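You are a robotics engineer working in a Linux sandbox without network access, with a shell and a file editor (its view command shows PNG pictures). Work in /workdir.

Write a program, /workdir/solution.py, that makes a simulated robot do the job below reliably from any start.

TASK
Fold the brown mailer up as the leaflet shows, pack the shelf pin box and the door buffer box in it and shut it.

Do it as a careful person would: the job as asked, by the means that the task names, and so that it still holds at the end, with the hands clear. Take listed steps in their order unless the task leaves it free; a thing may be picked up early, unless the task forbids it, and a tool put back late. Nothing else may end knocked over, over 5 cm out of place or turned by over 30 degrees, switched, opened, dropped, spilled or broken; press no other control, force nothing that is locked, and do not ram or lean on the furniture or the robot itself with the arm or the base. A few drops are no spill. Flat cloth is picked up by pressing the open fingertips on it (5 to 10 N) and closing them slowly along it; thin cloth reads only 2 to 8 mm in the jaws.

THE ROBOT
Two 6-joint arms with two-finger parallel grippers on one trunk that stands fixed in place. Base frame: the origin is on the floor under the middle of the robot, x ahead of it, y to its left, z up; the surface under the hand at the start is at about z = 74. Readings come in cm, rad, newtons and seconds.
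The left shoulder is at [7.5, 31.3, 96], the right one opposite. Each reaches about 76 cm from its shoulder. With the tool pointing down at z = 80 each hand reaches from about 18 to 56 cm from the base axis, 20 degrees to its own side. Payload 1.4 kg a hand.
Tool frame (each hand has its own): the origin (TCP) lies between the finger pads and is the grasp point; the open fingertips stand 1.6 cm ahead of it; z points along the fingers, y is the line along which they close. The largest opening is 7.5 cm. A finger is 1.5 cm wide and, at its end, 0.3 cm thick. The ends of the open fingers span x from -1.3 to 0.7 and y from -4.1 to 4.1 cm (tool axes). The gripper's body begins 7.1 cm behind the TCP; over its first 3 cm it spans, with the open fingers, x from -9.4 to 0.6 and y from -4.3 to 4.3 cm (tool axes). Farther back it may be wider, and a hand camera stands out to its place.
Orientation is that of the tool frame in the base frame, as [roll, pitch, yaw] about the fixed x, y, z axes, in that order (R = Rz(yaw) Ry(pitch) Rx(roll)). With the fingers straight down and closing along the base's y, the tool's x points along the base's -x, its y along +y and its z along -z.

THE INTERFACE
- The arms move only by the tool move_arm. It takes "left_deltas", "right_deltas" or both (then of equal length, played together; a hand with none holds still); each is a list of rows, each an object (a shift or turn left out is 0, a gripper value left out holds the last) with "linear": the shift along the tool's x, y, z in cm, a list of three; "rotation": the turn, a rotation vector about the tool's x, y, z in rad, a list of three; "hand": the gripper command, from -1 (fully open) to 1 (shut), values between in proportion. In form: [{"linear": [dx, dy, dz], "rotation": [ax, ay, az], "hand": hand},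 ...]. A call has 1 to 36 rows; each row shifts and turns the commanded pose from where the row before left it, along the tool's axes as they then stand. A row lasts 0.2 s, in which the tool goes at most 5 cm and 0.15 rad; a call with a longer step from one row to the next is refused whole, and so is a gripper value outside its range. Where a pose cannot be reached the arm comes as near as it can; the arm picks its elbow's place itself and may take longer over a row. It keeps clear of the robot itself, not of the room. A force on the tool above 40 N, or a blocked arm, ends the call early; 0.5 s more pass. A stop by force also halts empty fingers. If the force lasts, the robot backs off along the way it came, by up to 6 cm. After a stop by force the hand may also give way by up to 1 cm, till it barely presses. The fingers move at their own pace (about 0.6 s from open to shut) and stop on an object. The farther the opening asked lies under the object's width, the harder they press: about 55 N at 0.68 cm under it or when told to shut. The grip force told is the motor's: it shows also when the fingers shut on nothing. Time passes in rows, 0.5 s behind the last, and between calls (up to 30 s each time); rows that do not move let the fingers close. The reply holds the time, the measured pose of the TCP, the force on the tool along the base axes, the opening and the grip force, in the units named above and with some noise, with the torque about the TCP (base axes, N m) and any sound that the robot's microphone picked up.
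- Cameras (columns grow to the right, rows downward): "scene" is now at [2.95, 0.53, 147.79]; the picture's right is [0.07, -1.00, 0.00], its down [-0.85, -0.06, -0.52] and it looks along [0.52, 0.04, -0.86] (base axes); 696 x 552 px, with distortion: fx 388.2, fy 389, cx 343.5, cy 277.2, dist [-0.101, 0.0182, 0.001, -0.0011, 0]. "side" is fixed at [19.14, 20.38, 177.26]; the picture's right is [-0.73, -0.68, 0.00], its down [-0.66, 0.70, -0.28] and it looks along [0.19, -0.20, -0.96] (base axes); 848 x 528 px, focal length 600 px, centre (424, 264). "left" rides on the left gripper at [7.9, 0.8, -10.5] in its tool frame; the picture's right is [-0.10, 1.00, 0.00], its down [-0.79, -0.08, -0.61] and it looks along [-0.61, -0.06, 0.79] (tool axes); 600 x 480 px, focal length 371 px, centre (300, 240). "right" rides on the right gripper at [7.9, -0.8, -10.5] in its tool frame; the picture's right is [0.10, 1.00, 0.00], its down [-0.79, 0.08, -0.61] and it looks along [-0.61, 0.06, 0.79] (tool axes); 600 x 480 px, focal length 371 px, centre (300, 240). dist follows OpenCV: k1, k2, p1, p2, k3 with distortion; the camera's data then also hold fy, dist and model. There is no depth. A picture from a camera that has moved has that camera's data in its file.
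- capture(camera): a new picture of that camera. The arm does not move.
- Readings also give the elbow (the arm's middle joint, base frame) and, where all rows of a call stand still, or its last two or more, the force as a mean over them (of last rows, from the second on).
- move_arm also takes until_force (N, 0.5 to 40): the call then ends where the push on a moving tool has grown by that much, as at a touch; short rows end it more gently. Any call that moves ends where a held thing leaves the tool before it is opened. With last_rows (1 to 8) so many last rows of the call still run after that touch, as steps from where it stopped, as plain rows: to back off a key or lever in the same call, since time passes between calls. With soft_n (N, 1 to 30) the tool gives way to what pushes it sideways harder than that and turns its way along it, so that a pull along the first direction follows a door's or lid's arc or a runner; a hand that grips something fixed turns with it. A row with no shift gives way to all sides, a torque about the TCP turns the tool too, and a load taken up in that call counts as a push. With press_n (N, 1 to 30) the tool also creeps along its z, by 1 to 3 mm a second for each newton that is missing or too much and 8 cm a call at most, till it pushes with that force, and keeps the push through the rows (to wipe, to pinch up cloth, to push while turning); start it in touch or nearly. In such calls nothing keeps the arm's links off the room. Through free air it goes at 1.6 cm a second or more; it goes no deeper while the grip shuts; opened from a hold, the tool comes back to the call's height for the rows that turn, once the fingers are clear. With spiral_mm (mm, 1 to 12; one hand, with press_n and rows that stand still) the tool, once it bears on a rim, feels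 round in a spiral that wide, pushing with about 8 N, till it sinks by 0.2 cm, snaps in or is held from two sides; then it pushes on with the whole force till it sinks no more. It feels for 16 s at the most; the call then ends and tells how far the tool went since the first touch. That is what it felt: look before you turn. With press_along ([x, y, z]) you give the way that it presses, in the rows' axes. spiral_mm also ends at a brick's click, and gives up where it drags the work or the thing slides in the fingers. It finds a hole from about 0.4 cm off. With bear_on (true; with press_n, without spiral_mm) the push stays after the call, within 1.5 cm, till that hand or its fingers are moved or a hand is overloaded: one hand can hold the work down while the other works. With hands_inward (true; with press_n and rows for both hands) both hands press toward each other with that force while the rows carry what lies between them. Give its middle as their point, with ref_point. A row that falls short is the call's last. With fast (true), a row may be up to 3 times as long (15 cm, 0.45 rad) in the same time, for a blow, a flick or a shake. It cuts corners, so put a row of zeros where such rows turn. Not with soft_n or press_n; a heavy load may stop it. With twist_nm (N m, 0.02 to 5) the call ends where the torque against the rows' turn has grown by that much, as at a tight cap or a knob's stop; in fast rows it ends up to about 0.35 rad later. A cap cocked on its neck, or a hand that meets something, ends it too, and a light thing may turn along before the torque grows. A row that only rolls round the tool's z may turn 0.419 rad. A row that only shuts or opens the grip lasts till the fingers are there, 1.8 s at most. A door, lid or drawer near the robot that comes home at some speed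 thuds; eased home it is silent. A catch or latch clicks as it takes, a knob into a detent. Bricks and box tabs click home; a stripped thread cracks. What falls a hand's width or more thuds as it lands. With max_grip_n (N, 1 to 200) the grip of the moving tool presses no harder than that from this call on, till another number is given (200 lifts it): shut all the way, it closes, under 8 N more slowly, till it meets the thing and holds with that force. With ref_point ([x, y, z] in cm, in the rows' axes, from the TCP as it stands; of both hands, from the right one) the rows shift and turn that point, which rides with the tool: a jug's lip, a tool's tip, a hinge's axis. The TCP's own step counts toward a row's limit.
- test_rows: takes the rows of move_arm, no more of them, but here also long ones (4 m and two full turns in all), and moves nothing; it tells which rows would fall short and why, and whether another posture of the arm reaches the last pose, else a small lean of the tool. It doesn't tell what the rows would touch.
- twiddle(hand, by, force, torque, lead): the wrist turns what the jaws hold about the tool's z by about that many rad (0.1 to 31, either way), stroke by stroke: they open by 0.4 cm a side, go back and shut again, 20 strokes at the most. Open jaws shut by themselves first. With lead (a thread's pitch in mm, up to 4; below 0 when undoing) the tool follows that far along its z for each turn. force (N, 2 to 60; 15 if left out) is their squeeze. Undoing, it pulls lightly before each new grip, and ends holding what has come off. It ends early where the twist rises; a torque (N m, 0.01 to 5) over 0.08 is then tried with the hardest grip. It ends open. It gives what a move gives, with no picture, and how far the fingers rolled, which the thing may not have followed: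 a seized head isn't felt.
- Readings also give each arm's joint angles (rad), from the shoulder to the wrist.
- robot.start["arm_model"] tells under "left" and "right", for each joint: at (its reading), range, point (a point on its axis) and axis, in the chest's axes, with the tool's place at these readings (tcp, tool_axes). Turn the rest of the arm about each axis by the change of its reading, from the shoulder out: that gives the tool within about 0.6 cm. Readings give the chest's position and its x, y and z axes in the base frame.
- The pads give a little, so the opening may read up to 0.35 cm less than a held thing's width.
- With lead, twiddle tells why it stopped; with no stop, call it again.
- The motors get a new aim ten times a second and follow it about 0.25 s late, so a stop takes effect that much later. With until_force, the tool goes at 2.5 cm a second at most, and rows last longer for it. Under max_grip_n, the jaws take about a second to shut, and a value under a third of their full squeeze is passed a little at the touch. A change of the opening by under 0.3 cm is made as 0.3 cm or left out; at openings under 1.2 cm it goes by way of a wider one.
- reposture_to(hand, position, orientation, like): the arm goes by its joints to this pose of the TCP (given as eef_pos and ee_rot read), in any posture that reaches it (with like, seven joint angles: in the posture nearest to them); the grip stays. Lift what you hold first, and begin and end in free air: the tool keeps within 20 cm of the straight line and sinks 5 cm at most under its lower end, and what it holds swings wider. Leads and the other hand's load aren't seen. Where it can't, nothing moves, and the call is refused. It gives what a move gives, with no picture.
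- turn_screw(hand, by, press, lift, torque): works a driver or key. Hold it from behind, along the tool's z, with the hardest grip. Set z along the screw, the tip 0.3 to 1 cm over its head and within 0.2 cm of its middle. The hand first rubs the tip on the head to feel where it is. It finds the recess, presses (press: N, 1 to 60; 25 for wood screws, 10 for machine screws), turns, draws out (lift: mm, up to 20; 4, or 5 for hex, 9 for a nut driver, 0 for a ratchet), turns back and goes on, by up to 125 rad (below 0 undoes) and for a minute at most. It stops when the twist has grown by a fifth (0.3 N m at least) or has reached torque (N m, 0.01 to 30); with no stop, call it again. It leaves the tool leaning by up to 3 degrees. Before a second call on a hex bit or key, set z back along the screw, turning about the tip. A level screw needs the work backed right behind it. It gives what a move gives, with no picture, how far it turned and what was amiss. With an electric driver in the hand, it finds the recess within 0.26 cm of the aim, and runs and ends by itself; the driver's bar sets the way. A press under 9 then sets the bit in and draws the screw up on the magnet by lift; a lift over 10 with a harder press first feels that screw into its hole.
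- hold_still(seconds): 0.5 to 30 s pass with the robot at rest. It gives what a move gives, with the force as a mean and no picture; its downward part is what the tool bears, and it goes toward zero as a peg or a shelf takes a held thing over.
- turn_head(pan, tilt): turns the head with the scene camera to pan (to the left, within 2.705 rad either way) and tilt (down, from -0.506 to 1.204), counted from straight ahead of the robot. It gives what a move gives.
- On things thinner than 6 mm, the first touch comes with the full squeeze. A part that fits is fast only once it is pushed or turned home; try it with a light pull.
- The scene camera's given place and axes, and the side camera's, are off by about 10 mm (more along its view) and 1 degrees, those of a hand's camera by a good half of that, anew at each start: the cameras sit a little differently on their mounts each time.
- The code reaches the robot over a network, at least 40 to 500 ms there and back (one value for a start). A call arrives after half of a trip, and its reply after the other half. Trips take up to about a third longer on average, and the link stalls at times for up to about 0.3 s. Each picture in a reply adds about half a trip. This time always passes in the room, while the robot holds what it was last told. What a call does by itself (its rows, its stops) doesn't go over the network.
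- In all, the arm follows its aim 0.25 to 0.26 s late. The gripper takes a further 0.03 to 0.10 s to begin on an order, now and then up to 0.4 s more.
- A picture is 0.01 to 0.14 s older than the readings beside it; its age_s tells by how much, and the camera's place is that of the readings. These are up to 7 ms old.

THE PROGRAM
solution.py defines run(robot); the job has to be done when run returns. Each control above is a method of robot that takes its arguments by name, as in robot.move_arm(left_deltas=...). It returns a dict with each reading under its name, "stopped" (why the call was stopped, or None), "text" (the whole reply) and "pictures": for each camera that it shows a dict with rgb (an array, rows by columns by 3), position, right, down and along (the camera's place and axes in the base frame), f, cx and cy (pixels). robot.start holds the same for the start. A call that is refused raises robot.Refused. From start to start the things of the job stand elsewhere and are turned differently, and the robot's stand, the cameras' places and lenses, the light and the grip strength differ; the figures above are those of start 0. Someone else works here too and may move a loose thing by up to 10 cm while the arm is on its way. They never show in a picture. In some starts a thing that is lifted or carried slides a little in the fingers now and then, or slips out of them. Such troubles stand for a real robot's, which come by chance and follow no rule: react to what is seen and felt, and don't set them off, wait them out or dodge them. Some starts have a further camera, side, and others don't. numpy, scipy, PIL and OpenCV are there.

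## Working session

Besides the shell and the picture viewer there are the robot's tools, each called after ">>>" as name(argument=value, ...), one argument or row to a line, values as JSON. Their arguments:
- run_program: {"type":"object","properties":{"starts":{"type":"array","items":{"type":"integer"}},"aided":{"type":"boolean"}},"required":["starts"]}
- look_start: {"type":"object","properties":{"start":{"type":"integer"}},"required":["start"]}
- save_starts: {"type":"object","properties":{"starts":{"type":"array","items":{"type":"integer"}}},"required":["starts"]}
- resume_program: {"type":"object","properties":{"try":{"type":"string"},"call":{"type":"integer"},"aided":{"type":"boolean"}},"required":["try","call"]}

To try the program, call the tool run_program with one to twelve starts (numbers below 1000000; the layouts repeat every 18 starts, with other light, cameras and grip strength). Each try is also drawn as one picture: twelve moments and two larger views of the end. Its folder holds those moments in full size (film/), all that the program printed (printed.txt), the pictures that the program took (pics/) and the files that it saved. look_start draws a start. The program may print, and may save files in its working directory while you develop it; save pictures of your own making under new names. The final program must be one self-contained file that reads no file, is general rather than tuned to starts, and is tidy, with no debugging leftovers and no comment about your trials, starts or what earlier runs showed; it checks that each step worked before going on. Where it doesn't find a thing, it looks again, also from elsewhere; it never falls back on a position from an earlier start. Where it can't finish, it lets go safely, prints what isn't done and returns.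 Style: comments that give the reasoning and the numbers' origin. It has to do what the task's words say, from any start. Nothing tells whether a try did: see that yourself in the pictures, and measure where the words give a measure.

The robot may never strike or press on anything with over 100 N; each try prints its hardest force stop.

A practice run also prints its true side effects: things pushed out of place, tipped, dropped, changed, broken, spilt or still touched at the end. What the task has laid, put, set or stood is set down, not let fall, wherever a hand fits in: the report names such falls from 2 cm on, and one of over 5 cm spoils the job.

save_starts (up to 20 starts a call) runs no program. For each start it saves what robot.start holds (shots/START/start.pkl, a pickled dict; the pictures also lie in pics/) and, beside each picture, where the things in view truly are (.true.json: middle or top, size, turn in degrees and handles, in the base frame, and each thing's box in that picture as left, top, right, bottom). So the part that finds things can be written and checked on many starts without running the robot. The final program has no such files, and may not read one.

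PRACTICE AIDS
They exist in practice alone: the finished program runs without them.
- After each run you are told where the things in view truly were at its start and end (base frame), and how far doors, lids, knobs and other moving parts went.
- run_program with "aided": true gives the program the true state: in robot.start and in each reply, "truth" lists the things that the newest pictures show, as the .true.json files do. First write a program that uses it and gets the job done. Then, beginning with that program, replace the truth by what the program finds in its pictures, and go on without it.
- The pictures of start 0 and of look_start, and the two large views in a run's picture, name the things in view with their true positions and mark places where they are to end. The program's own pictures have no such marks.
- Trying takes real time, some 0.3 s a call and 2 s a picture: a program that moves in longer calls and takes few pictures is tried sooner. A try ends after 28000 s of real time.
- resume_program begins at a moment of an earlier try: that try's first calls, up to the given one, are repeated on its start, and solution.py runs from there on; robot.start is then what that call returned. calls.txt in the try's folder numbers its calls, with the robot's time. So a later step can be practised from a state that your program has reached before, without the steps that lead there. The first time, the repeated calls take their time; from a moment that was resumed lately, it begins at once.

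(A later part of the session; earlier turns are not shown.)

```bash
cd /workdir && cat src/c1_moves.py src/c2_fold.py exp/devlib.py
```

```text
# ---------------------------------------------------------------- handling card

ALONG_X, ALONG_Y = vec(1, 0, 0), vec(0, 1, 0)
OTHER = {"left": "right", "right": "left"}
PARKED = {hand: Pose((22, -46 * SIGN[hand], 100), DOWN, OPEN) for hand in HANDS}
TABLE_FRICTION = 0.55
FINGER = 0.3        # thickness at the end


def leaning(hand, outward, forward=0):
    """The fingers' direction when the hand leans to its own side, and points forward from below it."""
    return vec(-SIGN[hand] * sin(outward), cos(outward) * sin(forward), -cos(outward) * cos(forward))


class Job:
    """The robot and the mailer as last seen. Points and directions are in the mailer frame."""

    def __init__(self, rig, shape):
        self.rig, self.shape = rig, shape

    def pose(self, tip, fingers, camera, gap=0.0, push=(0, 0, 0), twist=(0, 0, 0), panel="base", **creases):
        """A hand's pose, given on a panel; creases are angles that differ from those seen."""
        rot, shift = placements({**self.shape, **creases})[panel]
        return Pose(rot @ tip + shift, rot @ axes(vec(*fingers), vec(*camera)), gap, rot @ push, rot @ twist)

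    def frame(self, panel, **creases):
        """(R, t) that takes a point of the flat blank to the mailer frame."""
        rot, shift = placements({**self.shape, **creases, "x": 0, "y": 0, "yaw": 0})[panel]
        return rot, shift - TABLE * UP

    def shifted(self, pose, *by):
        return pose.shifted(turn(UP, self.shape["yaw"]) @ by)

    def local(self, point):
        rot, shift = placements(self.shape)["base"]
        return rot.T @ (point - shift)

    def tip(self, hand):
        return self.local(self.rig.pose(hand).tip)

    def park(self):
        self.rig.travel(**PARKED)

    def look(self, within=4, **loose):
        view = self.rig.look("scene")
        shape = search_mailer(view, self.shape, self.shape["yaw"] + np.arange(-12, 13, 4), within)
        self.shape, share = refine_mailer([view], shape, loose)
        return share

    def press(self, poses, force):
        """Sets fingertips down from above. Returns how much higher than thought each met something."""
        self.rig.travel(**{hand: pose.shifted(9 * UP) for hand, pose in poses.items()})
        self.rig.move_together({hand: [pose.shifted(1.2 * UP)] for hand, pose in poses.items()})
        self.rig.move_together({hand: [pose, pose.but(push=-force * UP)] for hand, pose in poses.items()}, step=0.4)
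        return {hand: self.rig.pose(hand).tip[2] - pose.tip[2] for hand, pose in poses.items()}

    def lift_off(self, *hands):
        """Eases the push and rises."""
        eased = {hand: self.rig.goal[hand].but(push=(0, 0, 0), twist=(0, 0, 0)) for hand in hands}
        self.rig.move_together({hand: [pose, pose.shifted(UP), pose.shifted(9 * UP)] for hand, pose in eased.items()})

    def drag(self, spots, path, force=9):
        """A fingertip of each hand, on its spot of the card, takes the mailer through the places of path."""
        tips = {hand: [self.pose(spot, -UP, ALONG_X, **place).tip for place in path] for hand, spot in spots.items()}
        higher = self.press({hand: Pose(way[0], DOWN) for hand, way in tips.items()}, force)
        ways = {}
        for hand, way in tips.items():
            way = np.array(way) + higher[hand] * UP
            onward = [TABLE_FRICTION * d / (np.linalg.norm(d) + 1e-6) for d in np.gradient(way, axis=0)]
            ways[hand] = [Pose(tip, DOWN, push=force * (d - UP)) for tip, d in zip(way, onward)]
            ways[hand].append(Pose(way[-1], DOWN, push=-force * UP))
        self.rig.move_together(ways, step=0.8)
        self.lift_off(*spots)
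        self.shape.update(path[-1])

    def pinch_up(self, hand, crease, out, length, side, tilt=0, top=45, squeeze=14, press=24, bend=6):
        """Raises a flat panel with one hand; out leads from its crease to its edge, side along the crease."""
        inset = (OPEN - length) / 2
        pivot = vec(*crease, CARD) - out * (inset + FINGER)

        def rolled(lean, width, gap, down, up):
            across = out * cos(lean) + UP * sin(lean)
            normal = UP * cos(lean) - out * sin(lean)
            lever = across * (width / 2 + FINGER)
            return self.pose(pivot + lever, -normal * cos(tilt) - side * sin(tilt), side, gap,
                             normal * up - UP * down, np.cross(lever, normal * up + UP * down))

        level = -np.degrees(CARD / OPEN)
        pivot[2] += self.press({hand: rolled(level, OPEN, OPEN, 0, 0)}, 10)[hand]
        st(self,hand,'down %.2f'%pivot[2])
        self.rig.move(hand, rolled(level, OPEN, OPEN, press, -4))
        self.rig.move(hand, *[rolled(level, OPEN - inset, 0, press, -4)] * 6, max_grip_n=squeeze)
        st(self,hand,'shut')
        width = self.rig.opening(hand)
        if width > length - 0.5:
            for a in DEV_A:
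                self.rig.move(hand, rolled(min(a,top), width, 0, press, bend), step=0.7); st(self,hand,'lean %d'%a)
                if self.rig.opening(hand) < length - 1: break
        raised = self.rig.opening(hand) > length - 1
        free = self.rig.goal[hand].but(gap=OPEN, push=(0, 0, 0), twist=(0, 0, 0))
        self.rig.move(hand, free.shifted(0.5 * UP), rolled(5, OPEN, OPEN, 0, 0).shifted(6 * UP), max_grip_n=200)
        return raised
DEV_A=(0,5,12,25,45)


# ---------------------------------------------------------------- the folds

# Moment under which a crease gives way, N cm; about 2 for each cm of its length.
YIELD = {"wall": 42, "lid": 39, "side": 26, "wing": 24, "ear": 11}


def hold_base(job, hand, x=3, y=-2.5):
    job.press({hand: job.pose((SIGN[hand] * x, y, CARD), leaning(hand, 12, 8), -ALONG_Y)}, 22)


def fold_ear(job, hand, wall):
    """Sweeps an ear round with the closed fingers, far past its place, as it springs back."""
    rig, s, t, ear = job.rig, SIGN[hand], 1 if wall == "back" else -1, f"{hand} {wall} ear"
    radius = 4.2

    def at(angle, moment=YIELD["ear"]):
        # Pushed high up, a front ear would tip its wall inward and dig into the side panel.
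        low = np.interp(angle, [50, 110], [1, 0]) if wall == "front" else 0
        rot, shift = job.frame(ear, **{ear: angle})
        tip = rot @ vec(s * (EAR_X + radius), t * (HALF_Y + 3.5 - 2.2 * low), -0.6) + shift
        # At a lean of 43 degrees the fingers' slanting edge stands upright, like a rod.
        return job.pose(tip, leaning(hand, 43 - 4 * low, 15 * low), s * ALONG_X, push=rot[:, 2] * moment / radius)

    rot, shift = job.frame(ear)
    behind = np.max(t * (SLABS[ear] @ rot.T + shift)[:, 1]) + 1.8
    start = job.shifted(at(0, 0), 0, t * behind - job.local(at(0).tip)[1], 0)
    rig.travel(**{hand: job.shifted(start, 5 * s, 0, 8)})
    rig.move(hand, job.shifted(start, 5 * s, 0, 0), start)
    st(job,hand,'start')
    rig.move(hand, *[at(angle) for angle in np.linspace(0, 150, 10)], step=0.6)
    st(job,hand,'over')
    rig.wait(10)
    rig.move(hand, *[at(angle, 0) for angle in (130, 110, 90, 65)], step=1)
    rig.move(hand, job.shifted(rig.goal[hand], 2 * s, 0, 0), job.shifted(rig.goal[hand], 3 * s, 0, 6))
    job.shape[ear] = 80
    st(job,hand,'off')


def on_front_wall(job, angle, moment=YIELD["wall"], depth=1.5, clear=0):
    """The right hand's closed fingers behind the front wall, depth cm from its edge."""
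    along, normal, crease = vec(0, -cos(angle), sin(angle)), vec(0, sin(angle), cos(angle)), vec(5, -HALF_Y, CARD / 2)
    if angle <= 90:
        edge = crease + WALL * along
        tip = edge - vec(0, 0.65 + clear, min(depth, edge[2] - 0.2))
        # While the wall lies low only friction lifts it, which takes a push toward the crease.
        push = moment / WALL * (normal - along * np.interp(angle, [20, 60], [1.05, 0]))
    else:
        tip = crease + (WALL - depth) * along - normal * CARD / 2 - 0.5 * sin(angle) * ALONG_Y
        push = moment / (WALL - depth) * normal
    fingers = leaning("right", np.interp(angle, [20, 110], [10, 33]), np.interp(angle, [20, 60], [5, 0]))
    return job.pose(tip, fingers, ALONG_X, push=push)


def overbend_front_wall(job):
    rig, rest = job.rig, job.shape["front"]
    start = on_front_wall(job, rest, 0, clear=1.8)
    rig.travel(right=start.shifted(9 * UP))
    rig.move("right", start)
    rig.move("right", *[on_front_wall(job, angle) for angle in np.linspace(rest, 135, 12)], step=0.5)
    st(job,'right','135')
    rig.move("right", on_front_wall(job, 142, 60), step=0.3)
    st(job,'right','142')
    rig.wait(30)
    st(job,'right','held')
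    rig.move("right", *[on_front_wall(job, angle, moment) for angle, moment in ((130, 30), (110, 20), (90, 10), (65, 0))])
    rig.move("right", rig.goal["right"].shifted(9 * UP))
    job.shape["front"] = 84
    st(job,'right','rest')


def hold_by_ear(job, hand):
    """Pinches a folded back ear, stands the back wall upright by it and bears down."""
    rig, s, ear = job.rig, SIGN[hand], f"{hand} back ear"

    def at(gap, **creases):
        return job.pose((s * (EAR_X + 3.8), HALF_Y + 3.2, CARD / 2), (-s * sin(25), -cos(25), 0), s * ALONG_X, gap,
                        panel=ear, **creases)

    grip = at(4.5)
    rig.travel(**{hand: grip.shifted(-9 * grip.rot[:, 2])})
    rig.move(hand, grip, step=1.5)
    rig.move(hand, *[at(0)] * 6, max_grip_n=200)
    st(job,hand,'shut')
    job.shape.update({"back": 90, ear: 86})
    rig.move(hand, at(0).but(push=-3 * UP), at(0).but(push=-12 * UP), step=0.6)
    st(job,hand,'upright')


def fold_side(job, hand):
    """Folds one side up, over the ears and down inside, while the other hand has the box in its grip."""
    rig, s, holder = job.rig, SIGN[hand], OTHER[hand]
    outer, rim, inner = (f"{hand} {name}" for name in ("outer", "rim", "inner"))
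    radius, y = 4.0, 0.5

    def finger(point, lean, gap, push):
        """The inner finger's end at point."""
        outward = vec(s * cos(lean), 0, -sin(lean))
        return job.pose(point + outward * (gap + FINGER) / 2, leaning(hand, lean, 15), -ALONG_Y, gap, push)

    def under(angle, clear=0):
        lean, gap = np.interp(angle, [15, 75], [45, 0]), np.interp(angle, [45, 75], [0, 5.5])
        along, normal = vec(s * cos(angle), 0, sin(angle)), vec(-s * sin(angle), 0, cos(angle))
        edge = vec(s * (HALF_X + clear), y, CARD / 2) + (SIDE_X - HALF_X) * along
        point = edge + 2.6 * leaning(hand, lean) + 0.6 * vec(s * cos(lean), 0, -sin(lean))
        return finger(point, lean, gap, (normal - along * cos(angle)) * (clear == 0) * YIELD["side"] / (SIDE_X - HALF_X))

    def over(bend):
        creases = {outer: 90, rim: min(0.6 * bend, 90), inner: bend - min(0.6 * bend, 90)}
        rot, shift = job.frame(inner, **creases)
        point = rot @ vec(s * (INNER_X + radius), y, -FINGER / 2) + shift
        gap = np.clip(HALF_X - s * point[0] + np.interp(bend, [95, 115], [1.2, 0]), 0.8, 5.5)
        push = rot[:, 2] * YIELD["side"] / radius
        if bend > 90:       # from here on the jaws do the sideways part
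            push = vec(-s, 0, push[2] * (bend < 140))
        return finger(point, 0, gap if bend > 60 else 5.5, push)

    # The holder tips the box, so that the panel's edge leaves the table.
    held, (rot, shift) = rig.goal[holder], placements(job.shape)["base"]
    pivot, tilt = rot @ vec(-s * HALF_X, 0, 0) + shift, turn(rot[:, 1], -s * 8)
    tipped = Pose(pivot + tilt @ (held.tip - pivot), tilt @ held.rot, held.gap, -4 * UP, -s * 30 * rot[:, 1])
    rig.move(holder, tipped, step=0.6)
    st(job,holder,'tipped')
    rig.travel(**{hand: under(13, 4).shifted(7 * UP)})
    rig.move(hand, under(13, 4), under(13, 0.5), step=1.2)
    st(job,hand,'under')
    rig.move_together({holder: [held], hand: [under(20)]}, step=0.5)
    st(job,hand,'20')
    for A in ((30,45),(60,75),(90,)):
        rig.move(hand, *[under(angle) for angle in A], step=0.8)
        st(job,hand,str(A))
    for A in ((20,40,60),(75,90),(105,120),(135,150)):
        rig.move(hand, *[over(bend) for bend in A], step=0.5)
        st(job,hand,str(A))
    snap_tabs(job, hand)


def snap_tabs(job, hand):
    """Squeezes the inner wall home. Rolling the hand lets it ride up, so that its tabs pass over the base."""
    rig, (_, y, z) = job.rig, job.tip(hand)

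    def at(x, lean, gap):
        return job.pose((SIGN[hand] * (HALF_X - x), y, z), leaning(hand, lean, 15), -ALONG_Y, gap)

    rig.move(hand, at(1.0, 0, 2.0), *[at(0.8, 2, 0)] * 4, step=0.3, max_grip_n=200)
    st(job,hand,'shut')
    rig.move(hand, *[at(0.5, 9, 0)] * 4, step=0.5)
    st(job,hand,'9')
    rig.move(hand, *[at(0.4, 0, 0)] * 2, step=0.5)
    st(job,hand,'0')
    rig.move(hand, *[at(0.4, 0, 2.6)] * 4)
    st(job,hand,'open')


def hold_by_side(job, hand):
    """Grips the finished side that the open jaws straddle, and bears down."""
    job.rig.move(hand, *[job.rig.goal[hand].but(gap=0)] * 6, max_grip_n=25)
    job.rig.move(hand, job.rig.goal[hand].but(push=-12 * UP))


def let_go(job, hand, gap=3):
    """Opens the jaws a little and draws them off along the fingers."""
    free = job.rig.goal[hand].but(push=(0, 0, 0), twist=(0, 0, 0))
    job.rig.move(hand, free, *[free.but(gap=gap)] * 4, free.but(gap=gap).shifted(-8 * free.rot[:, 2]), max_grip_n=200)

# ---- development only
import pickle, builtins, time
np.set_printoptions(precision=2, suppress=True, linewidth=170)
LOG=open('log.txt','w',buffering=1)
def print(*a,**k): builtins.print(*a,**k,file=LOG)
TRUTH={}
SHORT={'front wall':'front','back wall':'back','tuck flap':'tuck','outer wall':'outer','wall top':'rim','inner wall':'inner','lid wing':'wing'}
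class Spy:
    def __init__(s,r): s.r=r; s.start=r.start; s.n=0; s.note(r.start)
    def note(s,rep):
        for t in rep.get('truth',[]) or []:
            n=t['name'].replace('brown mailer ','')
            for a,b in SHORT.items(): n=n.replace(a,b)
            TRUTH[n]=t
        extra=[l for l in rep['text'].split('\n') if not l.startswith(('clock','left_','right_','chest','head pan','left joints','right joints','truth','stops so far'))]
        if extra and 'left_eef_pos' in rep and s.n: print('   TEXT',s.n,extra)
        return rep
    def __getattr__(s,k):
        def f(**kw):
            s.n+=1; return s.note(getattr(s.r,k)(**kw))
        return f
def tshape():
    m=TRUTH['brown mailer']
    return dict(x=m['centre'][0],y=m['centre'][1],yaw=m['yaw'],**{k:v['now'] for k,v in TRUTH.items() if 'now' in v})
def fmt(s):
    return '%.1f %.1f %.1f '%(s['x'],s['y'],s['yaw'])+' '.join('%s=%.0f'%(''.join(w[0] for w in k.split()) if ' ' in k else k,s[k]) for k in PANELS if abs(s.get(k,0))>1.5)
def tr():
    if 'brown mailer' not in TRUTH: return ''
    m=TRUTH['brown mailer']
    return 'T '+fmt(tshape())+(' tilt%s z%.1f'%(m['tilt'],m['centre'][2]) if m.get('tilt',0)>1 else '')
JOB=[None]; STATES={}
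def keep(rig,**kw):
    job=JOB[0]
    STATES[rig.robot.n]=pickle.dumps(dict(zero={h:rig.arms[h].zero for h in HANDS},mounts=rig.mounts,aim=rig.aim,guess=rig.guess,
        goal={h:vars(g) for h,g in rig.goal.items()},job={k:v for k,v in vars(job).items() if k!='rig'} if job else {},truth=TRUTH))
    pickle.dump(STATES,open('state.pkl','wb'))
_play=Rig.play
def _kept(rig,*a,**k):
    r=_play(rig,*a,**k); keep(rig); return r
Rig.play=_kept
def st(job,h,tag=''):
    rig=job.rig; R,c=placements(job.shape)['base']; keep(rig)
    print('#%d'%rig.robot.n,tag,h[0],np.round(job.tip(h),1),'e',np.round(R.T@(rig.pose(h).tip-rig.goal[h].tip),1),'F',np.round(R.T@rig.force(h)).astype(int),'g%.2f'%rig.opening(h),tr())
def parked(hand): return Pose((22,-46*SIGN[hand],100),DOWN,OPEN)
def begin(robot):
    rig=Rig(Spy(robot))
    rig.travel(**{h:parked(h) for h in HANDS})
    rig.robot.turn_head(pan=0,tilt=1.0)
    scene=rig.look('scene')
    shape=search_mailer(scene,dict(x=42,y=0,yaw=0),np.arange(-180,180,5),45)
    shape,q=refine_mailer([scene],shape)
    R,c=placements(shape)['base']; views={}
    for h in HANDS:
        views[h]=[]
        for p in viewing_poses(rig,h,c+R@vec(0,4,0)):
            rig.travel(**{h:p}); views[h].append(rig.look(h))
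        rig.travel(**{h:parked(h)})
    shape,q=calibrate(rig,scene,views,shape); print(fmt(shape),np.array(q),tr())
    job=JOB[0]=Job(rig,shape); rig.look('scene'); rig.wait(.5); keep(rig); print('#%d'%rig.robot.n)
    return job
def resume(robot):
    """job as it stood at call RESUME_CALL of an earlier try"""
    d=pickle.loads(RESUME_STATE); TRUTH.update(d['truth'])
    rig=Rig(Spy(robot)); rig.robot.n=RESUME_CALL
    for h in HANDS: rig.arms[h].zero=d['zero'][h]
    rig.mounts=d['mounts']; rig.aim=d['aim']; rig.guess=d['guess']; rig.goal={h:Pose(**g) for h,g in d['goal'].items()}
    job=JOB[0]=Job(rig,None); vars(job).update(d['job'])
    return job
def jt(rig,h):
    a=rig.arms[h]; q=rig.angles(h); qc,_=a.inverse(rig.aim[h][0]+rig.aim[h][1]@TIP,rig.aim[h][1],q)
    tip,R,Jm=a.forward(q); F=rig.force(h)
    tau=Jm.T@np.r_[F,vec(*rig.reading[h+'_wrist_torque'])*100+np.cross(-R@TIP,F)]/100
    return 'F%s dq%s tau%s raw%s'%(np.round(F).astype(int),np.round(np.degrees(q-qc),1),np.round(tau,1),np.round(a.forward(q+a.error(q))[0]-vec(0,0,74),2))
```

```bash
cd /workdir && cat src/b1_vision.py src/b2_arm.py src/b4_find.py dry.py
```

```text
# ---------------------------------------------------------------- seeing

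class View:
    """A picture with its camera, and how much each pixel looks like brown card."""

    def __init__(self, picture):
        self.rgb = picture["rgb"].astype(np.float32)
        self.position = vec(*picture["position"])
        given = np.array([picture["right"], picture["down"], picture["along"]], float).T
        u, _, vt = np.linalg.svd(given)
        self.axes = u @ vt
        self.focal = vec(picture["f"], picture.get("fy", picture["f"]))
        self.centre = vec(picture["cx"], picture["cy"])
        self.dist = picture.get("dist", [0] * 5)
        self.slack = 12 if self.position[2] > 135 else 60       # pixels that an outline may be off
        self.hidden = np.zeros(self.rgb.shape[:2], np.uint8)
        smooth = cv2.GaussianBlur(self.rgb, (0, 0), 0.8)
        # Red against blue, relative to the brightness, so that shadows drop out.
        self.warmth = (smooth[..., 0] - smooth[..., 2]) / (smooth.sum(2) + 20)

    def project(self, points, camera=None):
        position, rot = camera or (self.position, self.axes)
        d = (points - position) @ rot
        x, y = (d[..., i] / np.maximum(d[..., 2], 1) for i in (0, 1))
        k1, k2, p1, p2, k3 = self.dist
        r2 = np.minimum(x * x + y * y, 2)
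        gain = 1 + k1 * r2 + k2 * r2 ** 2 + k3 * r2 ** 3
        bent = [x * gain + 2 * p1 * x * y + p2 * (r2 + 2 * x * x), y * gain + p1 * (r2 + 2 * y * y) + 2 * p2 * x * y]
        return np.stack(bent, -1) * self.focal + self.centre


def sample(image, uv, outside=0):
    uv = uv.astype(np.float32)
    return cv2.remap(image, uv[..., 0], uv[..., 1], cv2.INTER_LINEAR, borderValue=outside)


def fill_hull(mask, uv, value=1):
    hull = cv2.convexHull(np.round(np.clip(uv, -5000, 5000) * 16).astype(np.int32))
    cv2.fillConvexPoly(mask, hull, value, shift=4)


def slab(name):
    """A panel's corners on both faces of the flat card."""
    return np.array([(x, y, z) for z in (0, CARD) for x, y in PANELS[name][3]])


def edge_points(name, spacing=0.6):
    """Points along a panel's edges, on both faces, each with a second one a little farther along."""
    corners = np.array(PANELS[name][3])
    pairs = []
    for a, b in zip(corners, np.roll(corners, -1, 0)):
        count = max(1, round(np.linalg.norm(b - a) / spacing))
        for t in (np.arange(count) + 0.5) / count:
            p = a + (b - a) * t
            pairs += [[(*p, z), (*(p + 0.1 * unit(b - a)), z)] for z in (0, CARD)]
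    return np.array(pairs)


SLABS = {name: slab(name) for name in PANELS}
EDGES = {name: edge_points(name) for name in PANELS}


def mailer_edges(shape):
    placed = placements(shape)
    return np.concatenate([EDGES[name] @ rot.T + shift for name, (rot, shift) in placed.items()])


def match_outline(view, camera, shape, reach):
    """Pairs the outline of the mailer, as modelled, with the nearest step from card to table.

    Returns the model points' indices, the pixels found, the normals there, and the
    number of points that should have been in sight."""
    mask = np.zeros(view.warmth.shape, np.uint8)
    middles = []
    for name, (rot, shift) in placements(shape).items():
        corners = SLABS[name] @ rot.T + shift
        fill_hull(mask, view.project(corners, camera))
        middles += [corners.mean(0)] * len(EDGES[name])
    points = mailer_edges(shape)
    uv = view.project(points, camera)
    along, uv = uv[:, 1] - uv[:, 0], uv[:, 0]
    normal = along[:, ::-1] * [1, -1] / (np.linalg.norm(along, axis=1, keepdims=True) + 1e-9)
    normal *= np.sign(np.sum(normal * (uv - view.project(np.array(middles), camera)), 1))[:, None]
    outside = uv[:, None] + normal[:, None] * vec(1.6, 3.5)[:, None]
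    free = (sample(mask, outside, 1) == 0).all(1) & (sample(view.hidden, outside, 1) == 0).all(1)
    index = np.flatnonzero(free & ((points[:, 0] - camera[0]) @ camera[1][:, 2] > 3))
    if not len(index):
        return index, np.zeros((0, 2)), np.zeros((0, 2)), 0
    steps = np.arange(-reach - 3, reach + 3.1, 0.5)
    rays = uv[index, None] + normal[index, None] * steps[:, None]
    sideways = normal[index, None, ::-1] * [1, -1]
    # The weakest of three parallel rays counts, which drops edges that run another way.
    profiles = [sample(view.warmth, rays + k * sideways) for k in (-3, 0, 3)]
    drop = np.min([p[:, :-8] - p[:, 8:] for p in profiles], 0)
    blocked = sample(view.hidden, rays, 1) > 0
    drop[blocked[:, :-8] | blocked[:, 8:]] = 0
    best = np.argmax(drop * (1 - 0.4 * np.abs(steps[4:-4]) / reach), 1)
    rows = np.arange(len(index))
    window = np.clip(best[:, None] + np.arange(-4, 5), 0, drop.shape[1] - 1)
    weight = np.maximum(drop[rows[:, None], window], 0) ** 2 + 1e-12
    offset = (weight * steps[4:-4][window]).sum(1) / weight.sum(1)
    good = drop[rows, best] > 0.04
    found = uv[index] + normal[index] * offset[:, None]
    return index[good], found[good], normal[index][good], len(index)


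def fit_outline(views, model, spread, reaches, extra=lambda p: np.zeros(0)):
    """Least squares on outlines. model(p) gives the mailer's shape and each view's camera.

    spread is the standard deviation that p has about zero beforehand; extra(p) gives further
    misses in pixels. Returns p and, for each view, the share of the outline in sight that
    lies where the fit puts it."""
    p = np.zeros(len(spread))
    for reach in reaches:
        shape, cameras = model(p)
        matches = [match_outline(v, c, shape, min(reach, v.slack)) for v, c in zip(views, cameras)]

        def misses(q):
            shape, cameras = model(q)
            points = mailer_edges(shape)[:, 0]
            return [np.sum((v.project(points[index], c) - found) * normal, 1)
                    for v, c, (index, found, normal, _) in zip(views, cameras, matches)] + [extra(q)]

        miss = np.concatenate(misses(p))
        slope = np.stack([(np.concatenate(misses(p + d)) - miss) * 100 for d in np.diag(spread) / 100], 1)
        step = np.zeros(len(p))
        for _ in range(8):
            # Neighbouring points err together, so each counts as if 3 px uncertain.
            weight = 1 / (1 + ((miss + slope @ step) / max(reach / 4, 0.8)) ** 2) ** 2 / 9
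            weight[len(weight) - len(extra(p)):] = 1
            normal = slope.T * weight
            step = -np.linalg.solve(normal @ slope + np.eye(len(p)), normal @ miss + p / spread)
        p = p + step * spread
    return p, [np.sum(np.abs(m) < 1.5) / max(match[3], 1) for m, match in zip(misses(p), matches)]


def nudged(camera, p):
    """A camera or tool pose, shifted by p[:3] and turned by p[3:] (rad) along its own axes."""
    return camera[0] + camera[1] @ p[:3], camera[1] @ exp_rot(p[3:6])


# ---------------------------------------------------------------- the arms

HANDS = ("left", "right")
SIGN = {"left": -1, "right": 1}     # of x in the mailer frame
JOINTS = [0, 1, 3, 4, 5, 6]         # the third of the seven readings is no joint
TIP = vec(0.1, 0, 1.6)              # midway between the fingers' ends, in the tool frame
OPEN = 7.5
# Found by pressing a fingertip on the table: how far each joint stays behind its
# aim, and how far it bends on top of what it reads, in rad for each N cm.
SOFTNESS = 0.01 / vec(300, 360, 350, 20, 16, 10)
FLEX = 0.01 / vec(1500, 1800, 1200, 150, 90, 100)
WEIGHT = vec(0, 0, -10)             # of wrist and gripper, in N


class Arm:
    """One arm's kinematics. Angles called true have the zero errors and the bending added."""

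    def __init__(self, model, chest):
        self.rest = vec(*model["at"])[JOINTS]
        self.limits = np.array(model["range"], float)[JOINTS].T
        self.points = np.array(model["point"], float)[JOINTS] + chest
        self.axes = np.array([unit(a) for a in np.array(model["axis"], float)[JOINTS]])
        u, _, vt = np.linalg.svd(np.array(model["tool_axes"], float).T)
        self.tool = vec(*model["tcp"]) + chest, u @ vt
        self.zero = np.zeros(6)

    def forward(self, angles):
        """The tip's place, the tool's axes, and the Jacobian (tip's shift, then turn)."""
        rot, shift = np.eye(3), np.zeros(3)
        points, spins = np.zeros((6, 3)), np.zeros((6, 3))
        for i in range(6):
            points[i], spins[i] = rot @ self.points[i] + shift, rot @ self.axes[i]
            step = exp_rot(spins[i] * (angles[i] - self.rest[i]))
            rot, shift = step @ rot, step @ (shift - points[i]) + points[i]
        tip = rot @ (self.tool[0] + self.tool[1] @ TIP) + shift
        return tip, rot @ self.tool[1], np.hstack([np.cross(spins, tip - points), spins]).T

    def inverse(self, tip, rot, angles):
        """Angles for a pose, from a guess near them, and by how many cm they miss it."""
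        scale = vec(1, 1, 1, 20, 20, 20)
        for _ in range(40):
            at, axes_at, jacobian = self.forward(angles)
            miss = np.r_[tip - at, cv2.Rodrigues(rot @ axes_at.T)[0].ravel()] * scale
            if np.abs(miss).max() < 0.005:
                break
            jacobian = jacobian * scale[:, None]
            step = np.linalg.solve(jacobian.T @ jacobian + 0.3 * np.eye(6), jacobian.T @ miss)
            angles = np.clip(angles + step * min(1, 0.4 / np.abs(step).max()), *self.limits)
        return angles, np.linalg.norm(miss)

    def facing(self, tip, rot):
        """A guess for inverse: elbow up, turned toward the place, the wrist rolled to suit."""
        out = tip - 25 * rot[:, 2] - self.points[0]
        angles = vec(np.arctan2(out[1], out[0]) * self.axes[0, 2], 0.6, 1.7, 0.8, np.pi / 2, 0)
        _, at, jacobian = self.forward(angles)
        swung = exp_rot(np.cross(at[:, 2], rot[:, 2])) @ at
        roll = np.arctan2(np.cross(swung[:, 0], rot[:, 0]) @ rot[:, 2], swung[:, 0] @ rot[:, 0])
        angles[5] = roll * np.sign(jacobian[3:, 5] @ at[:, 2])
        return np.clip(angles, *self.limits)

    def error(self, angles, zero=None):
        """True angles less read ones, for the unloaded arm."""
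        _, rot, jacobian = self.forward(angles)
        torque = jacobian.T @ np.r_[WEIGHT, np.cross(-15.6 * rot[:, 2], WEIGHT)]
        return (self.zero if zero is None else zero) + FLEX * torque


# ---------------------------------------------------------------- finding the blank, and calibrating on it

CELL = 0.5
GRID = np.stack(np.meshgrid(np.arange(-10, 105, CELL), np.arange(-75, 75, CELL), [TABLE], indexing="ij"), -1)[:, :, 0]
DOWN = axes(-UP, vec(-1, 0, 0))
# The corner of each open fingertip that stands highest in the hand's picture, from the tip.
FINGER_ENDS = np.array([(0.63, -3.96, -0.05), (0.63, 3.96, -0.05)])


def card_map(view):
    """The picture laid on the table: 1 for brown, -1 for grey, 0 where it is not in sight."""
    uv = view.project(GRID)
    warmth, seen = sample(view.warmth, uv), sample(view.hidden, uv, 1) == 0
    near = seen & (np.abs(GRID[..., 0] - 45) < 18) & (np.abs(GRID[..., 1]) < 40)
    grey = np.percentile(warmth[near], 25)
    return np.clip((warmth - grey - 0.06) / 0.03, -1, 1).astype(np.float32) * seen


def search_mailer(view, shape, yaws, within):
    """The place and yaw where the mailer's shadow, as cast from the camera, best covers brown.

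    Grey has to lie round it, which rules out the fence and the floor."""
    brown, best = card_map(view), (-np.inf, shape)
    for yaw in yaws:
        shadow = np.zeros(brown.shape, np.uint8)
        for name, (rot, shift) in placements({**shape, "yaw": yaw}).items():
            rays = SLABS[name] @ rot.T + shift - view.position
            on_table = view.position + rays * ((TABLE - view.position[2]) / rays[:, 2:])
            fill_hull(shadow, ((on_table - GRID[0, 0])[:, 1::-1]) / CELL)
        ring = cv2.dilate(shadow, np.ones((9, 9))) - shadow
        left, top, width, height = cv2.boundingRect(ring)
        template = (shadow - 1.5 * ring).astype(np.float32)[top:top + height, left:left + width]
        score = cv2.matchTemplate(brown, template, cv2.TM_CCORR)
        rows, columns = np.indices(score.shape)
        score[np.hypot(rows - top, columns - left) * CELL > within] = -np.inf
        row, column = np.unravel_index(np.argmax(score), score.shape)
        if score[row, column] > best[0]:
            moved = {"x": shape["x"] + (row - top) * CELL, "y": shape["y"] + (column - left) * CELL, "yaw": yaw}
            best = score[row, column], {**shape, **moved}
    return best[1]


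def changed(shape, names, by):
    return {**shape, **{name: shape.get(name, 0) + d for name, d in zip(names, by)}}


def refine_mailer(views, shape, loose=None, reaches=(10, 6, 4, 3, 3)):
    """Fits the mailer's place, and the creases named in loose (name -> how unsure, degrees)."""
    spread = {"x": 2, "y": 2, "yaw": 5, **(loose or {})}
    cameras = [(v.position, v.axes) for v in views]
    p, shares = fit_outline(views, lambda q: (changed(shape, spread, q), cameras), vec(*spread.values()), reaches)
    return changed(shape, spread, p), min(shares)


def finger_ends(views):
    """Pixels of the open fingertips, or None. The fingers stay dark while their background changes."""
    light = np.max([cv2.GaussianBlur(v.rgb.mean(2), (0, 0), 0.7) / np.percentile(v.rgb.mean(2), 85) for v in views], 0)
    expected = views[0].project(FINGER_ENDS, views[0].mount)
    found = []
    for u, v in np.round(expected).astype(int):
        patch = light[v - 45:v + 45, u - 45:u + 45]
        count, labels, stats, _ = cv2.connectedComponentsWithStats((patch < 0.72 * np.percentile(patch, 75)).astype(np.uint8))
        if count < 2:
            return None
        rows, columns = np.nonzero(labels == 1 + np.argmax(stats[1:, cv2.CC_STAT_AREA]))
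        found.append((columns[rows < rows.min() + 4].mean() + u - 45, rows.min() + v - 45))
    off = np.array(found) - expected
    return np.array(found) if np.abs(off).max() < 43 and abs(off[0, 1] - off[1, 1]) < 6 else None


def viewing_poses(rig, hand, target):
    """Poses from which the hand's camera sees the target, with the wrist bent another way in each."""
    foot = rig.arms[hand].points[0] * [1, 1, 0]
    out = unit((target - foot) * [1, 1, 0])
    across = np.cross(UP, out) * SIGN[hand]
    for lean, sideways, roll, height in ((0.1, 0, 0, 16), (0.3, 0.5, 60, 12), (0.25, -0.3, -50, 13), (0.6, 0.1, 10, 8)):
        rot = axes(lean * out + sideways * across - UP, turn(UP, roll * SIGN[hand]) @ -out)
        sight = rot @ unit(vec(-7.4, 0, 12.1))      # from the camera past the tip
        offset = (target + sight * height / sight[2] - foot) * [1, 1, 0]
        tip = foot + unit(offset) * min(np.linalg.norm(offset), 42 + 15 * lean) + (TABLE + height) * UP
        tip[0] = max(tip[0], 28 + 12 * lean)
        yield Pose(tip, rot, OPEN)


def calibrate(rig, scene, hand_views, shape):
    """Finds the joints' zero errors and the cameras' true places from pictures of the flat blank.

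    Returns the blank's place in the frame that all of them then agree on, and how well each picture fits."""
    place = ("x", "y", "yaw")
    views = [scene] + [v for hand in HANDS for v in hand_views[hand]]
    ends = {hand: finger_ends(hand_views[hand]) for hand in HANDS}

    def arm_part(p, hand):
        return np.split(p[9 + 12 * HANDS.index(hand):][:12], 2)

    def model(p):
        cameras = [nudged(scene.given, p[3:9])]
        for hand in HANDS:
            cameras += [rig.hand_camera(hand, v, *arm_part(p, hand)) for v in hand_views[hand]]
        return changed(shape, place, p), cameras

    def tip_misses(p):
        misses = [hand_views[h][0].project(FINGER_ENDS, nudged(hand_views[h][0].mount, arm_part(p, h)[1])) - ends[h]
                  for h in HANDS if ends[h] is not None]
        return np.ravel(misses)

    # The errors to be expected, as the robot's description gives them.
    spread = np.r_[3, 3, 5, [1] * 3, [0.018] * 3, np.tile(np.r_[[0.04] * 6, [0.5] * 3, [0.01] * 3], 2)]
    p, shares = fit_outline(views, model, spread, (60, 45, 30, 20, 12, 8, 5, 4), tip_misses)
    rig.mounts["scene"] = p[3:9]
    for hand in HANDS:
        rig.arms[hand].zero, rig.mounts[hand] = arm_part(p, hand)
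        rig.retell(hand)
    return changed(shape, place, p), shares
"""dry run of solution.py: no physics, reports IK margins and clearances per call"""
import pickle,sys,os,numpy as np
src=open('/workdir/solution.py').read(); os.makedirs('/tmp/dry',exist_ok=True); os.chdir('/tmp/dry')
G={}; exec(compile(src,'solution.py','exec'),G)
sys.path.insert(0,'/workdir'); import chk
ST=chk.ST; Rig,Job,Pose,HANDS=G['Rig'],G['Job'],G['Pose'],G['HANDS']
VERB=len(sys.argv)>1
class Fake:
    start=ST
    def __getattr__(s,k): return lambda **kw: {**ST,'truth':[],'stopped':None}
cache={}
def pts(p):
    g=round(p.gap*2)/2
    if g not in cache: cache[g]=chk.tool_points(g)
    P,L=cache[g]; return P@p.rot.T+p.tip,L
N=[0]
def play(rig,tracks,**kw):
    rows={h:rig.rows(h,p) for h,p in tracks.items()}; n=max(map(len,rows.values())); N[0]+=n+3
    worst={}
    def note(k,v,w=''):
        if k not in worst or v<worst[k][0]: worst[k]=(v,w)
    for i in list(range(0,n,2))+[n-1]:
        now={h:(rows[h][min(i,len(rows[h])-1)][3] if h in rows else rig.goal[h]) for h in HANDS}; W={h:pts(now[h]) for h in HANDS}
        for h in rows:
            q=rows[h][min(i,len(rows[h])-1)][2]; a=rig.arms[h]; m=np.degrees(np.minimum(q-a.limits[0],a.limits[1]-q)); note('marg',m.min(),h[0]+'j%d'%(m.argmin()+1))
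            P,L=W[h]; far=(L!='tip')&(L!='finger'); note('tab',P[far,2].min()-74,h[0]+L[far][P[far,2].argmin()])
            note('plat',np.linalg.norm(np.maximum(np.c_[P[:,0]-16.5,np.abs(P[:,1])-42,P[:,2]-89.5],0),axis=1).min(),h[0])
            job=G['JOB'][0]
            if job is not None and job.shape:
                D=chk.panel_dist(P[far],job.shape); d,nm,l=min((d.min(),k,L[far][d.argmin()]) for k,d in D.items()); note('card',d,h[0]+l+'/'+nm)
                F=L=='finger'; D=chk.panel_dist(P[F],job.shape); d,nm=min((d.min(),k) for k,d in D.items() if 'ear' not in k); note('fing',d,h[0]+'/'+nm)
        note('hands',np.linalg.norm(W['left'][0][::2,None]-W['right'][0][None,::2],axis=2).min())
    for h,r in rows.items(): _,rig.aim[h],rig.guess[h],rig.goal[h]=r[-1]
    lim=dict(marg=6,tab=1.5,plat=3,card=1,fing=.5,hands=4); bad=[f'{k} {v:.1f} {w}' for k,(v,w) in worst.items() if v<lim[k] or VERB]
    if bad:
        f=sys._getframe(1); ch=[]
        while f and f.f_code.co_name!='<module>':
            if f.f_code.co_name not in('move','move_together','travel'): ch.append('%s:%d'%(f.f_code.co_name,f.f_lineno))
            f=f.f_back
        print('<'.join(ch[:3]),'n=%d'%n,' | '.join(bad))
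    return True
Rig.play=play; Rig.pose=lambda s,h:s.goal[h]; Rig.look=lambda s,c:None; Rig.opening=lambda s,h:max(getattr(s,'goal',{}).get(h,Pose((0,0,0),0)).gap,.22)
Job.look=lambda s,*a,**k:1.0; G['st']=lambda *a,**k:None; G['keep']=lambda *a,**k:None
if 'dry_hook' in G: G['dry_hook']()
G['run'](Fake()); print('dry ok, about %d s'%(N[0]*.2))
```

```bash
cd /workdir && cat exp/g4.py exp/h1.py exp/h2.py exp/h9.py; cat t12.py; cat runs/043*/log.txt | tail -40
```

```text
DEV_N=33
def run(robot):
    job=resume(robot); rig=job.rig; h='right'
    def wp(tb,tl,w,be,Mw=0,Ml=0,Mg=None,gap=0):
        p=job.pose(vec(12.9,20.5,.15),(-cos(be),sin(be),0),(0,-1,0),gap,panel='right wing',back=tb,lid=tl,**{'right wing':w})
        R,c=placements(job.shape)['base']; P=R.T@(p.tip-c)
        arms=np.array([P[1:]-(HALF_Y,0),P[1:]-(HALF_Y+WALL*cos(tb),WALL*sin(tb))])[:,::-1]*[-1,1]
        A=np.c_[arms,[10,10]]  # least effort: 10 Ncm of twist count as 1 N
        u=np.linalg.lstsq(A,vec(Mw,Ml),rcond=None)[0]
        return p.but(push=R@vec(0,*u[:2]),twist=R@vec(u[2]*10,0,0))
    def go(q,**kw):
        p=wp(*q); rig.move(h,p,step=1,**kw); R=placements(job.shape)['base'][0]
        st(job,h,str(q)+str(np.round(R.T@p.push)[1:])+'%.0f'%(R.T@p.twist)[0])
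    for q in ((15,5,45,-5,40,20),(45,6,40,-15,42,20),(85,6,30,-22,42,20),(50,3,35,-25,5,0)): go(q,max_grip_n=20)
    for q in ((48,-10,35,-25,0,-35),(52,-28,35,-25,5,-40),(75,-38,25,-28,30,-40),(100,-48,15,-33,42,-40),(135,-70,10,-42,45,-40),(168,-98,10,-50,60,-40)): go(q,max_grip_n=200)
    for q in ((140,-80,10,-42,25,-25),(95,-48,15,-33,0,0)): go(q)
    p=wp(*q,gap=4); rig.move(h,p); rig.move(h,p.shifted(-p.rot[:,2]*5)); st(job,h,'free')
    rig.look('scene'); rig.wait(1); st(job,h)
def leaning(hand, lean, forward=0):
    return unit(vec(-SIGN[hand]*sin(lean), sin(forward), -cos(lean)))
def run(robot):
    job=resume(robot); rig=job.rig
    print(fmt(job.shape)); q=job.look(back=5,lid=8); print(q,fmt(job.shape),tr())
    job.press({'left':job.pose((-6,-8.8,CARD),leaning('left',20),-ALONG_X)},24); st(job,'left','hold')
    R,c=placements(job.shape)['base']; c=c+R@vec(0,-HALF_Y,0); g=rig.goal['right'].but(push=(0,0,0),twist=(0,0,0))
    def lifted(a,M):
        T=turn(R[:,0],a); r=T@(g.tip-c); r2=r-R[:,0]*(r@R[:,0])
        return g.but(tip=c+r,rot=T@g.rot,push=M*np.cross(R[:,0],r2)/(r2@r2))
    for a in (10,25,42): rig.move('right',lifted(a-8,42),lifted(a,42),step=1); st(job,'right','lift %d'%a)
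    rig.move('right',lifted(25,20),lifted(10,0),lifted(0,0),step=1.5); st(job,'right','down')
    p=rig.goal['right'].but(gap=4); rig.move('right',p,p,p.shifted(R@vec(4,-2.5,2)))
    job.lift_off('left'); job.park()
    q=job.look(back=5,lid=8,front=20,**{'right wing':15}); print(q,fmt(job.shape)); st(job,'right')
def leaning(hand, lean, forward=0):
    return unit(vec(-SIGN[hand]*sin(lean), sin(forward), -cos(lean)))
def run(robot):
    job=resume(robot); rig=job.rig; h='right'
    job.shape.update(back=72,lid=-43,front=12)
    S=job.shape; job.drag({'left':(-8,-3,CARD),'right':(8,-3,CARD)},[dict(x=S['x']+t*(41-S['x']),y=S['y']*(1-t),yaw=S['yaw']+t*(-90-S['yaw'])) for t in np.linspace(0,1,6)]); job.park()
    print(job.look(back=5,lid=8),fmt(job.shape)); st(job,h,'dragged')
    job.press({'left':job.pose((-4,2.2,CARD),leaning('left',33),-ALONG_X)},24); st(job,'left','hold')
    def at(a,M=42,off=0):
        d=vec(0,-cos(a),sin(a)); n=vec(0,sin(a),cos(a)); c=vec(5,-HALF_Y,.15)
        if a<=90:
            e=c+WALL*d; tip=e-vec(0,.65+off,min(1.5,e[2]-.2)); push=M/WALL*n-d*M/42*np.interp(a,[20,60],[7,0])
        else:
            tip=c+(WALL-1.5)*d-n*.15-vec(0,.5*sin(a),0); push=M/(WALL-1.5)*n
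        return job.pose(tip,leaning(h,np.interp(a,[20,110],[10,33]),np.interp(a,[20,60],[5,0])),ALONG_X,0,push)
    rig.travel(right=at(12,0,1.5).shifted(9*UP)); rig.move(h,at(12,0,1.5)); st(job,h,'down')
    rig.move(h,at(12,0),at(12),step=.5); st(job,h,'in')
    for a in (25,45,70,90,110,130): rig.move(h,at(a-8),at(a),step=.5); st(job,h,'a%d'%a)
    def back():
        rig.move(h,at(110,20),at(90,10),at(70,0),at(55,0,.5)); st(job,h,'rest')
    def fore(): rig.move(h,at(70,0),at(90,10),at(110,25),at(130),step=1); st(job,h,'130')
    back(); fore(); rig.wait(30); st(job,h,'held'); back()
    rig.wait(30); st(job,h,'later')
    for k in range(2): fore(); back()
    fore()
    for a,M in ((145,60),(155,90),(163,120),(166,140)):
        rig.move(h,at(a,M),step=.5); st(job,h,'a%d'%a)
    rig.move(h,at(150,50),at(130,30)); back()
    rig.move(h,at(55,0,1).shifted(8*UP)); job.lift_off('left'); job.park()
    q=job.look(back=5,lid=8); rig.wait(1); st(job,'right')
def fmt(s): return '%.1f %.1f %.1f '%(s['x'],s['y'],s['yaw'])+' | '.join(' '.join('%.0f'%s.get(h+' '+k,0) for k in ('outer','rim','inner','front ear','back ear')) for h in HANDS)+' f%.0f b%.0f l%.0f'%(s.get('front',0),s.get('back',0),s.get('lid',0))
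def run(robot):
    job=resume(robot); rig=job.rig
    job.shape.update({'right outer':90,'right rim':90,'right inner':90}); job.shape['y']+=.4; job.shape['x']-=.3; job.shape['yaw']-=3
    rig.move('right',job.pose((10.4,.5,3.6),leaning('right',0,15),-ALONG_Y,2.6))
    hold_by_side(job,'right'); st(job,'right','held'); let_go(job,'left'); st(job,'left','free')
    fold_side(job,'left')
    let_go(job,'left'); let_go(job,'right'); job.park()
    job.shape.update({'left outer':90,'left rim':90,'left inner':90,'back':85})
    print(job.look(back=5,lid=8),fmt(job.shape)); rig.wait(.5); st(job,'left')
from chk import *
def P(shape,panel,tip,f,c,gap=0,**a):
    R,t=placements({**shape,**a})[panel]; return Pose(R@vec(*tip)+t,R@axes(vec(*f),vec(*c)),gap),{**shape,**a}
def marg(h,p):
    a=ARMS[h]; q,miss=a.inverse(p.tip,p.rot,a.facing(p.tip,p.rot)); m=np.degrees(np.minimum(q-a.limits[0],a.limits[1]-q))
    W,L=world(p); far=(L!='tip')&(L!='finger')
    plat=np.linalg.norm(np.maximum(np.c_[W[:,0]-16.5,np.abs(W[:,1])-42,W[:,2]-89.5],0),axis=1).min()
    return '%s%d:%2.0f t%.0f p%.0f'%('X' if miss>.2 else 'j',m.argmin()+1,m.min(),W[far,2].min()-74,plat)
if __name__=='__main__':
  for yaw in (-105,-115):
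   for be in (-12,-22):
    for cx in (25,33):
        S=dict(x=cx,y=0,yaw=yaw); o=[]
        for tb,tl,w in ((0,0,38),(45,6,38),(85,6,30),(50,-28,35),(100,-48,25),(135,-65,20),(165,-82,20)):
            o.append(marg('right',P(S,'right wing',(12.5,20,.15),(-cos(be),sin(be),0),(0,-1,0),back=tb,lid=tl,**{'right wing':w})[0]))
        print(yaw,be,cx,' | '.join(o))
  for yaw in (-90,-100):
   for be in (-12,-22):
    for w in (30,55):
        S=dict(x=39,y=0,yaw=yaw); p,_=P(S,'right wing',(12.5,20,.15),(-cos(be),sin(be),0),(0,-1,0),back=86,lid=-38,**{'right wing':w}); R,t=placements(S)['base']; c=R@vec(0,-HALF_Y,0)+t; o=[]
        for a in (0,20,40,60):
            T=turn(R[:,0],a); o.append(marg('right',Pose(c+T@(p.tip-c),T@p.rot)))
        o.append(marg('right',p.shifted(-p.rot[:,2]*5)))
        print('B',yaw,be,w,' | '.join(o))
#272 held r [10.4  0.2  3.6] e [ 0.  -0.3  0. ] F [ 1 -3 12] g0.90 T 43.5 -0.6 -93.0 5 7 -1 89 89 | 90 80 100 90 90 f88 b88 l-44
#273 free l [-10.6  -1.1  10.4] e [-0.1 -0.3 -0.2] F [ 2  5 -2] g3.01 T 43.5 -0.6 -93.0 5 7 -1 89 78 | 90 80 100 90 90 f88 b88 l-44
#274 tipped r [10.8  0.2  3.7] e [-0.1 -0.3  0.1] F [-1  1  8] g0.90 T 43.6 -0.6 -94.0 5 7 -1 89 78 | 90 80 100 90 90 f88 b88 l-44 tilt7 z75.5
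#276 under l [-22.6   0.1   0.4] e [ 0.1 -0.4 -0.3] F [-2  3 -2] g0.00 T 43.7 -0.6 -94.0 5 7 -1 89 78 | 90 80 100 90 90 f88 b88 l-44 tilt7 z75.5
#277 20 l [-21.3   0.1   2.5] e [ 0.6 -0.4  0.3] F [-2  3 -1] g0.00 T 43.6 -0.5 -94.0 12 15 4 89 78 | 90 80 100 90 90 f88 b88 l-44
#278 (30, 45) l [-19.4   0.4   6.6] e [ 0.3 -0.1 -0.1] F [-1  0 -3] g0.00 T 43.7 -0.6 -94.0 26 25 10 89 79 | 90 80 100 90 90 f88 b87 l-44
#279 (60, 75) l [-17.4   0.3  10.1] e [ 0.3 -0.2 -0.1] F [-2 -1  0] g5.45 T 43.6 -0.6 -94.0 61 22 8 89 86 | 90 80 100 90 90 f88 b87 l-44
#280 (90,) l [-14.    0.3  10.7] e [ 0.3 -0.2  0.1] F [-3 -3 -1] g5.45 T 43.6 -0.6 -94.0 80 18 6 89 88 | 90 80 101 90 90 f88 b87 l-44
#281 (20, 40, 60) l [-9.4  0.2  9.1] e [ 0.6 -0.3 -0.2] F [-3 -2  3] g5.45 T 43.6 -0.6 -94.0 90 48 12 90 90 | 90 80 101 90 90 f88 b87 l-44
#282 (75, 90) l [-8.9  0.3  7. ] e [ 0.3 -0.2 -0.2] F [ 0 -1  4] g5.47 T 43.6 -0.6 -94.0 89 76 12 90 90 | 90 80 101 90 90 f88 b87 l-44
#283 (105, 120) l [-8.7  0.2  4.9] e [ 0.2 -0.3  0. ] F [0 1 4] g4.30 T 43.6 -0.6 -94.0 90 99 16 90 90 | 90 80 101 90 90 f88 b87 l-44
#284 (135, 150) l [-9.5  0.3  3.4] e [-0.  -0.2  0.2] F [1 3 3] g2.93 T 43.6 -0.6 -94.0 90 100 49 90 90 | 90 80 101 90 90 f88 b87 l-44
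#285 shut l [-9.9  0.2  3.4] e [ 0.1 -0.1  0. ] F [-1  2  2] g1.67 T 43.6 -0.7 -93.0 89 86 80 90 90 | 90 80 101 90 90 f88 b87 l-44
#286 9 l [-10.5   0.4   3.4] e [-0.2  0.1  0. ] F [4 0 1] g1.15 T 43.6 -0.6 -93.0 90 70 106 90 90 | 90 80 101 90 90 f88 b87 l-44
#287 0 l [-10.4   0.2   3.5] e [ 0.  -0.1  0.2] F [-2 -4  0] g0.85 T 43.6 -0.6 -93.0 90 73 108 90 90 | 90 80 101 90 90 f88 b87 l-44
#288 open l [-10.4   0.4   3.5] e [-0.   0.1  0.2] F [ 0 -1  1] g2.56 T 43.6 -0.6 -93.0 90 76 103 90 90 | 90 80 100 90 90 f88 b87 l-44
0.8388214904679376 42.6 -0.3 -92.9 90 90 90 89 86 | 90 90 90 89 83 f81 b89 l-50
#293  l [-45.3 -23.1  25.8] e [-0.1 -0.2 -0.2] F [-2  2  2] g7.50 T 43.6 -0.6 -93.0 90 77 102 90 90 | 90 80 100 90 90 f88 b87 l-44
```

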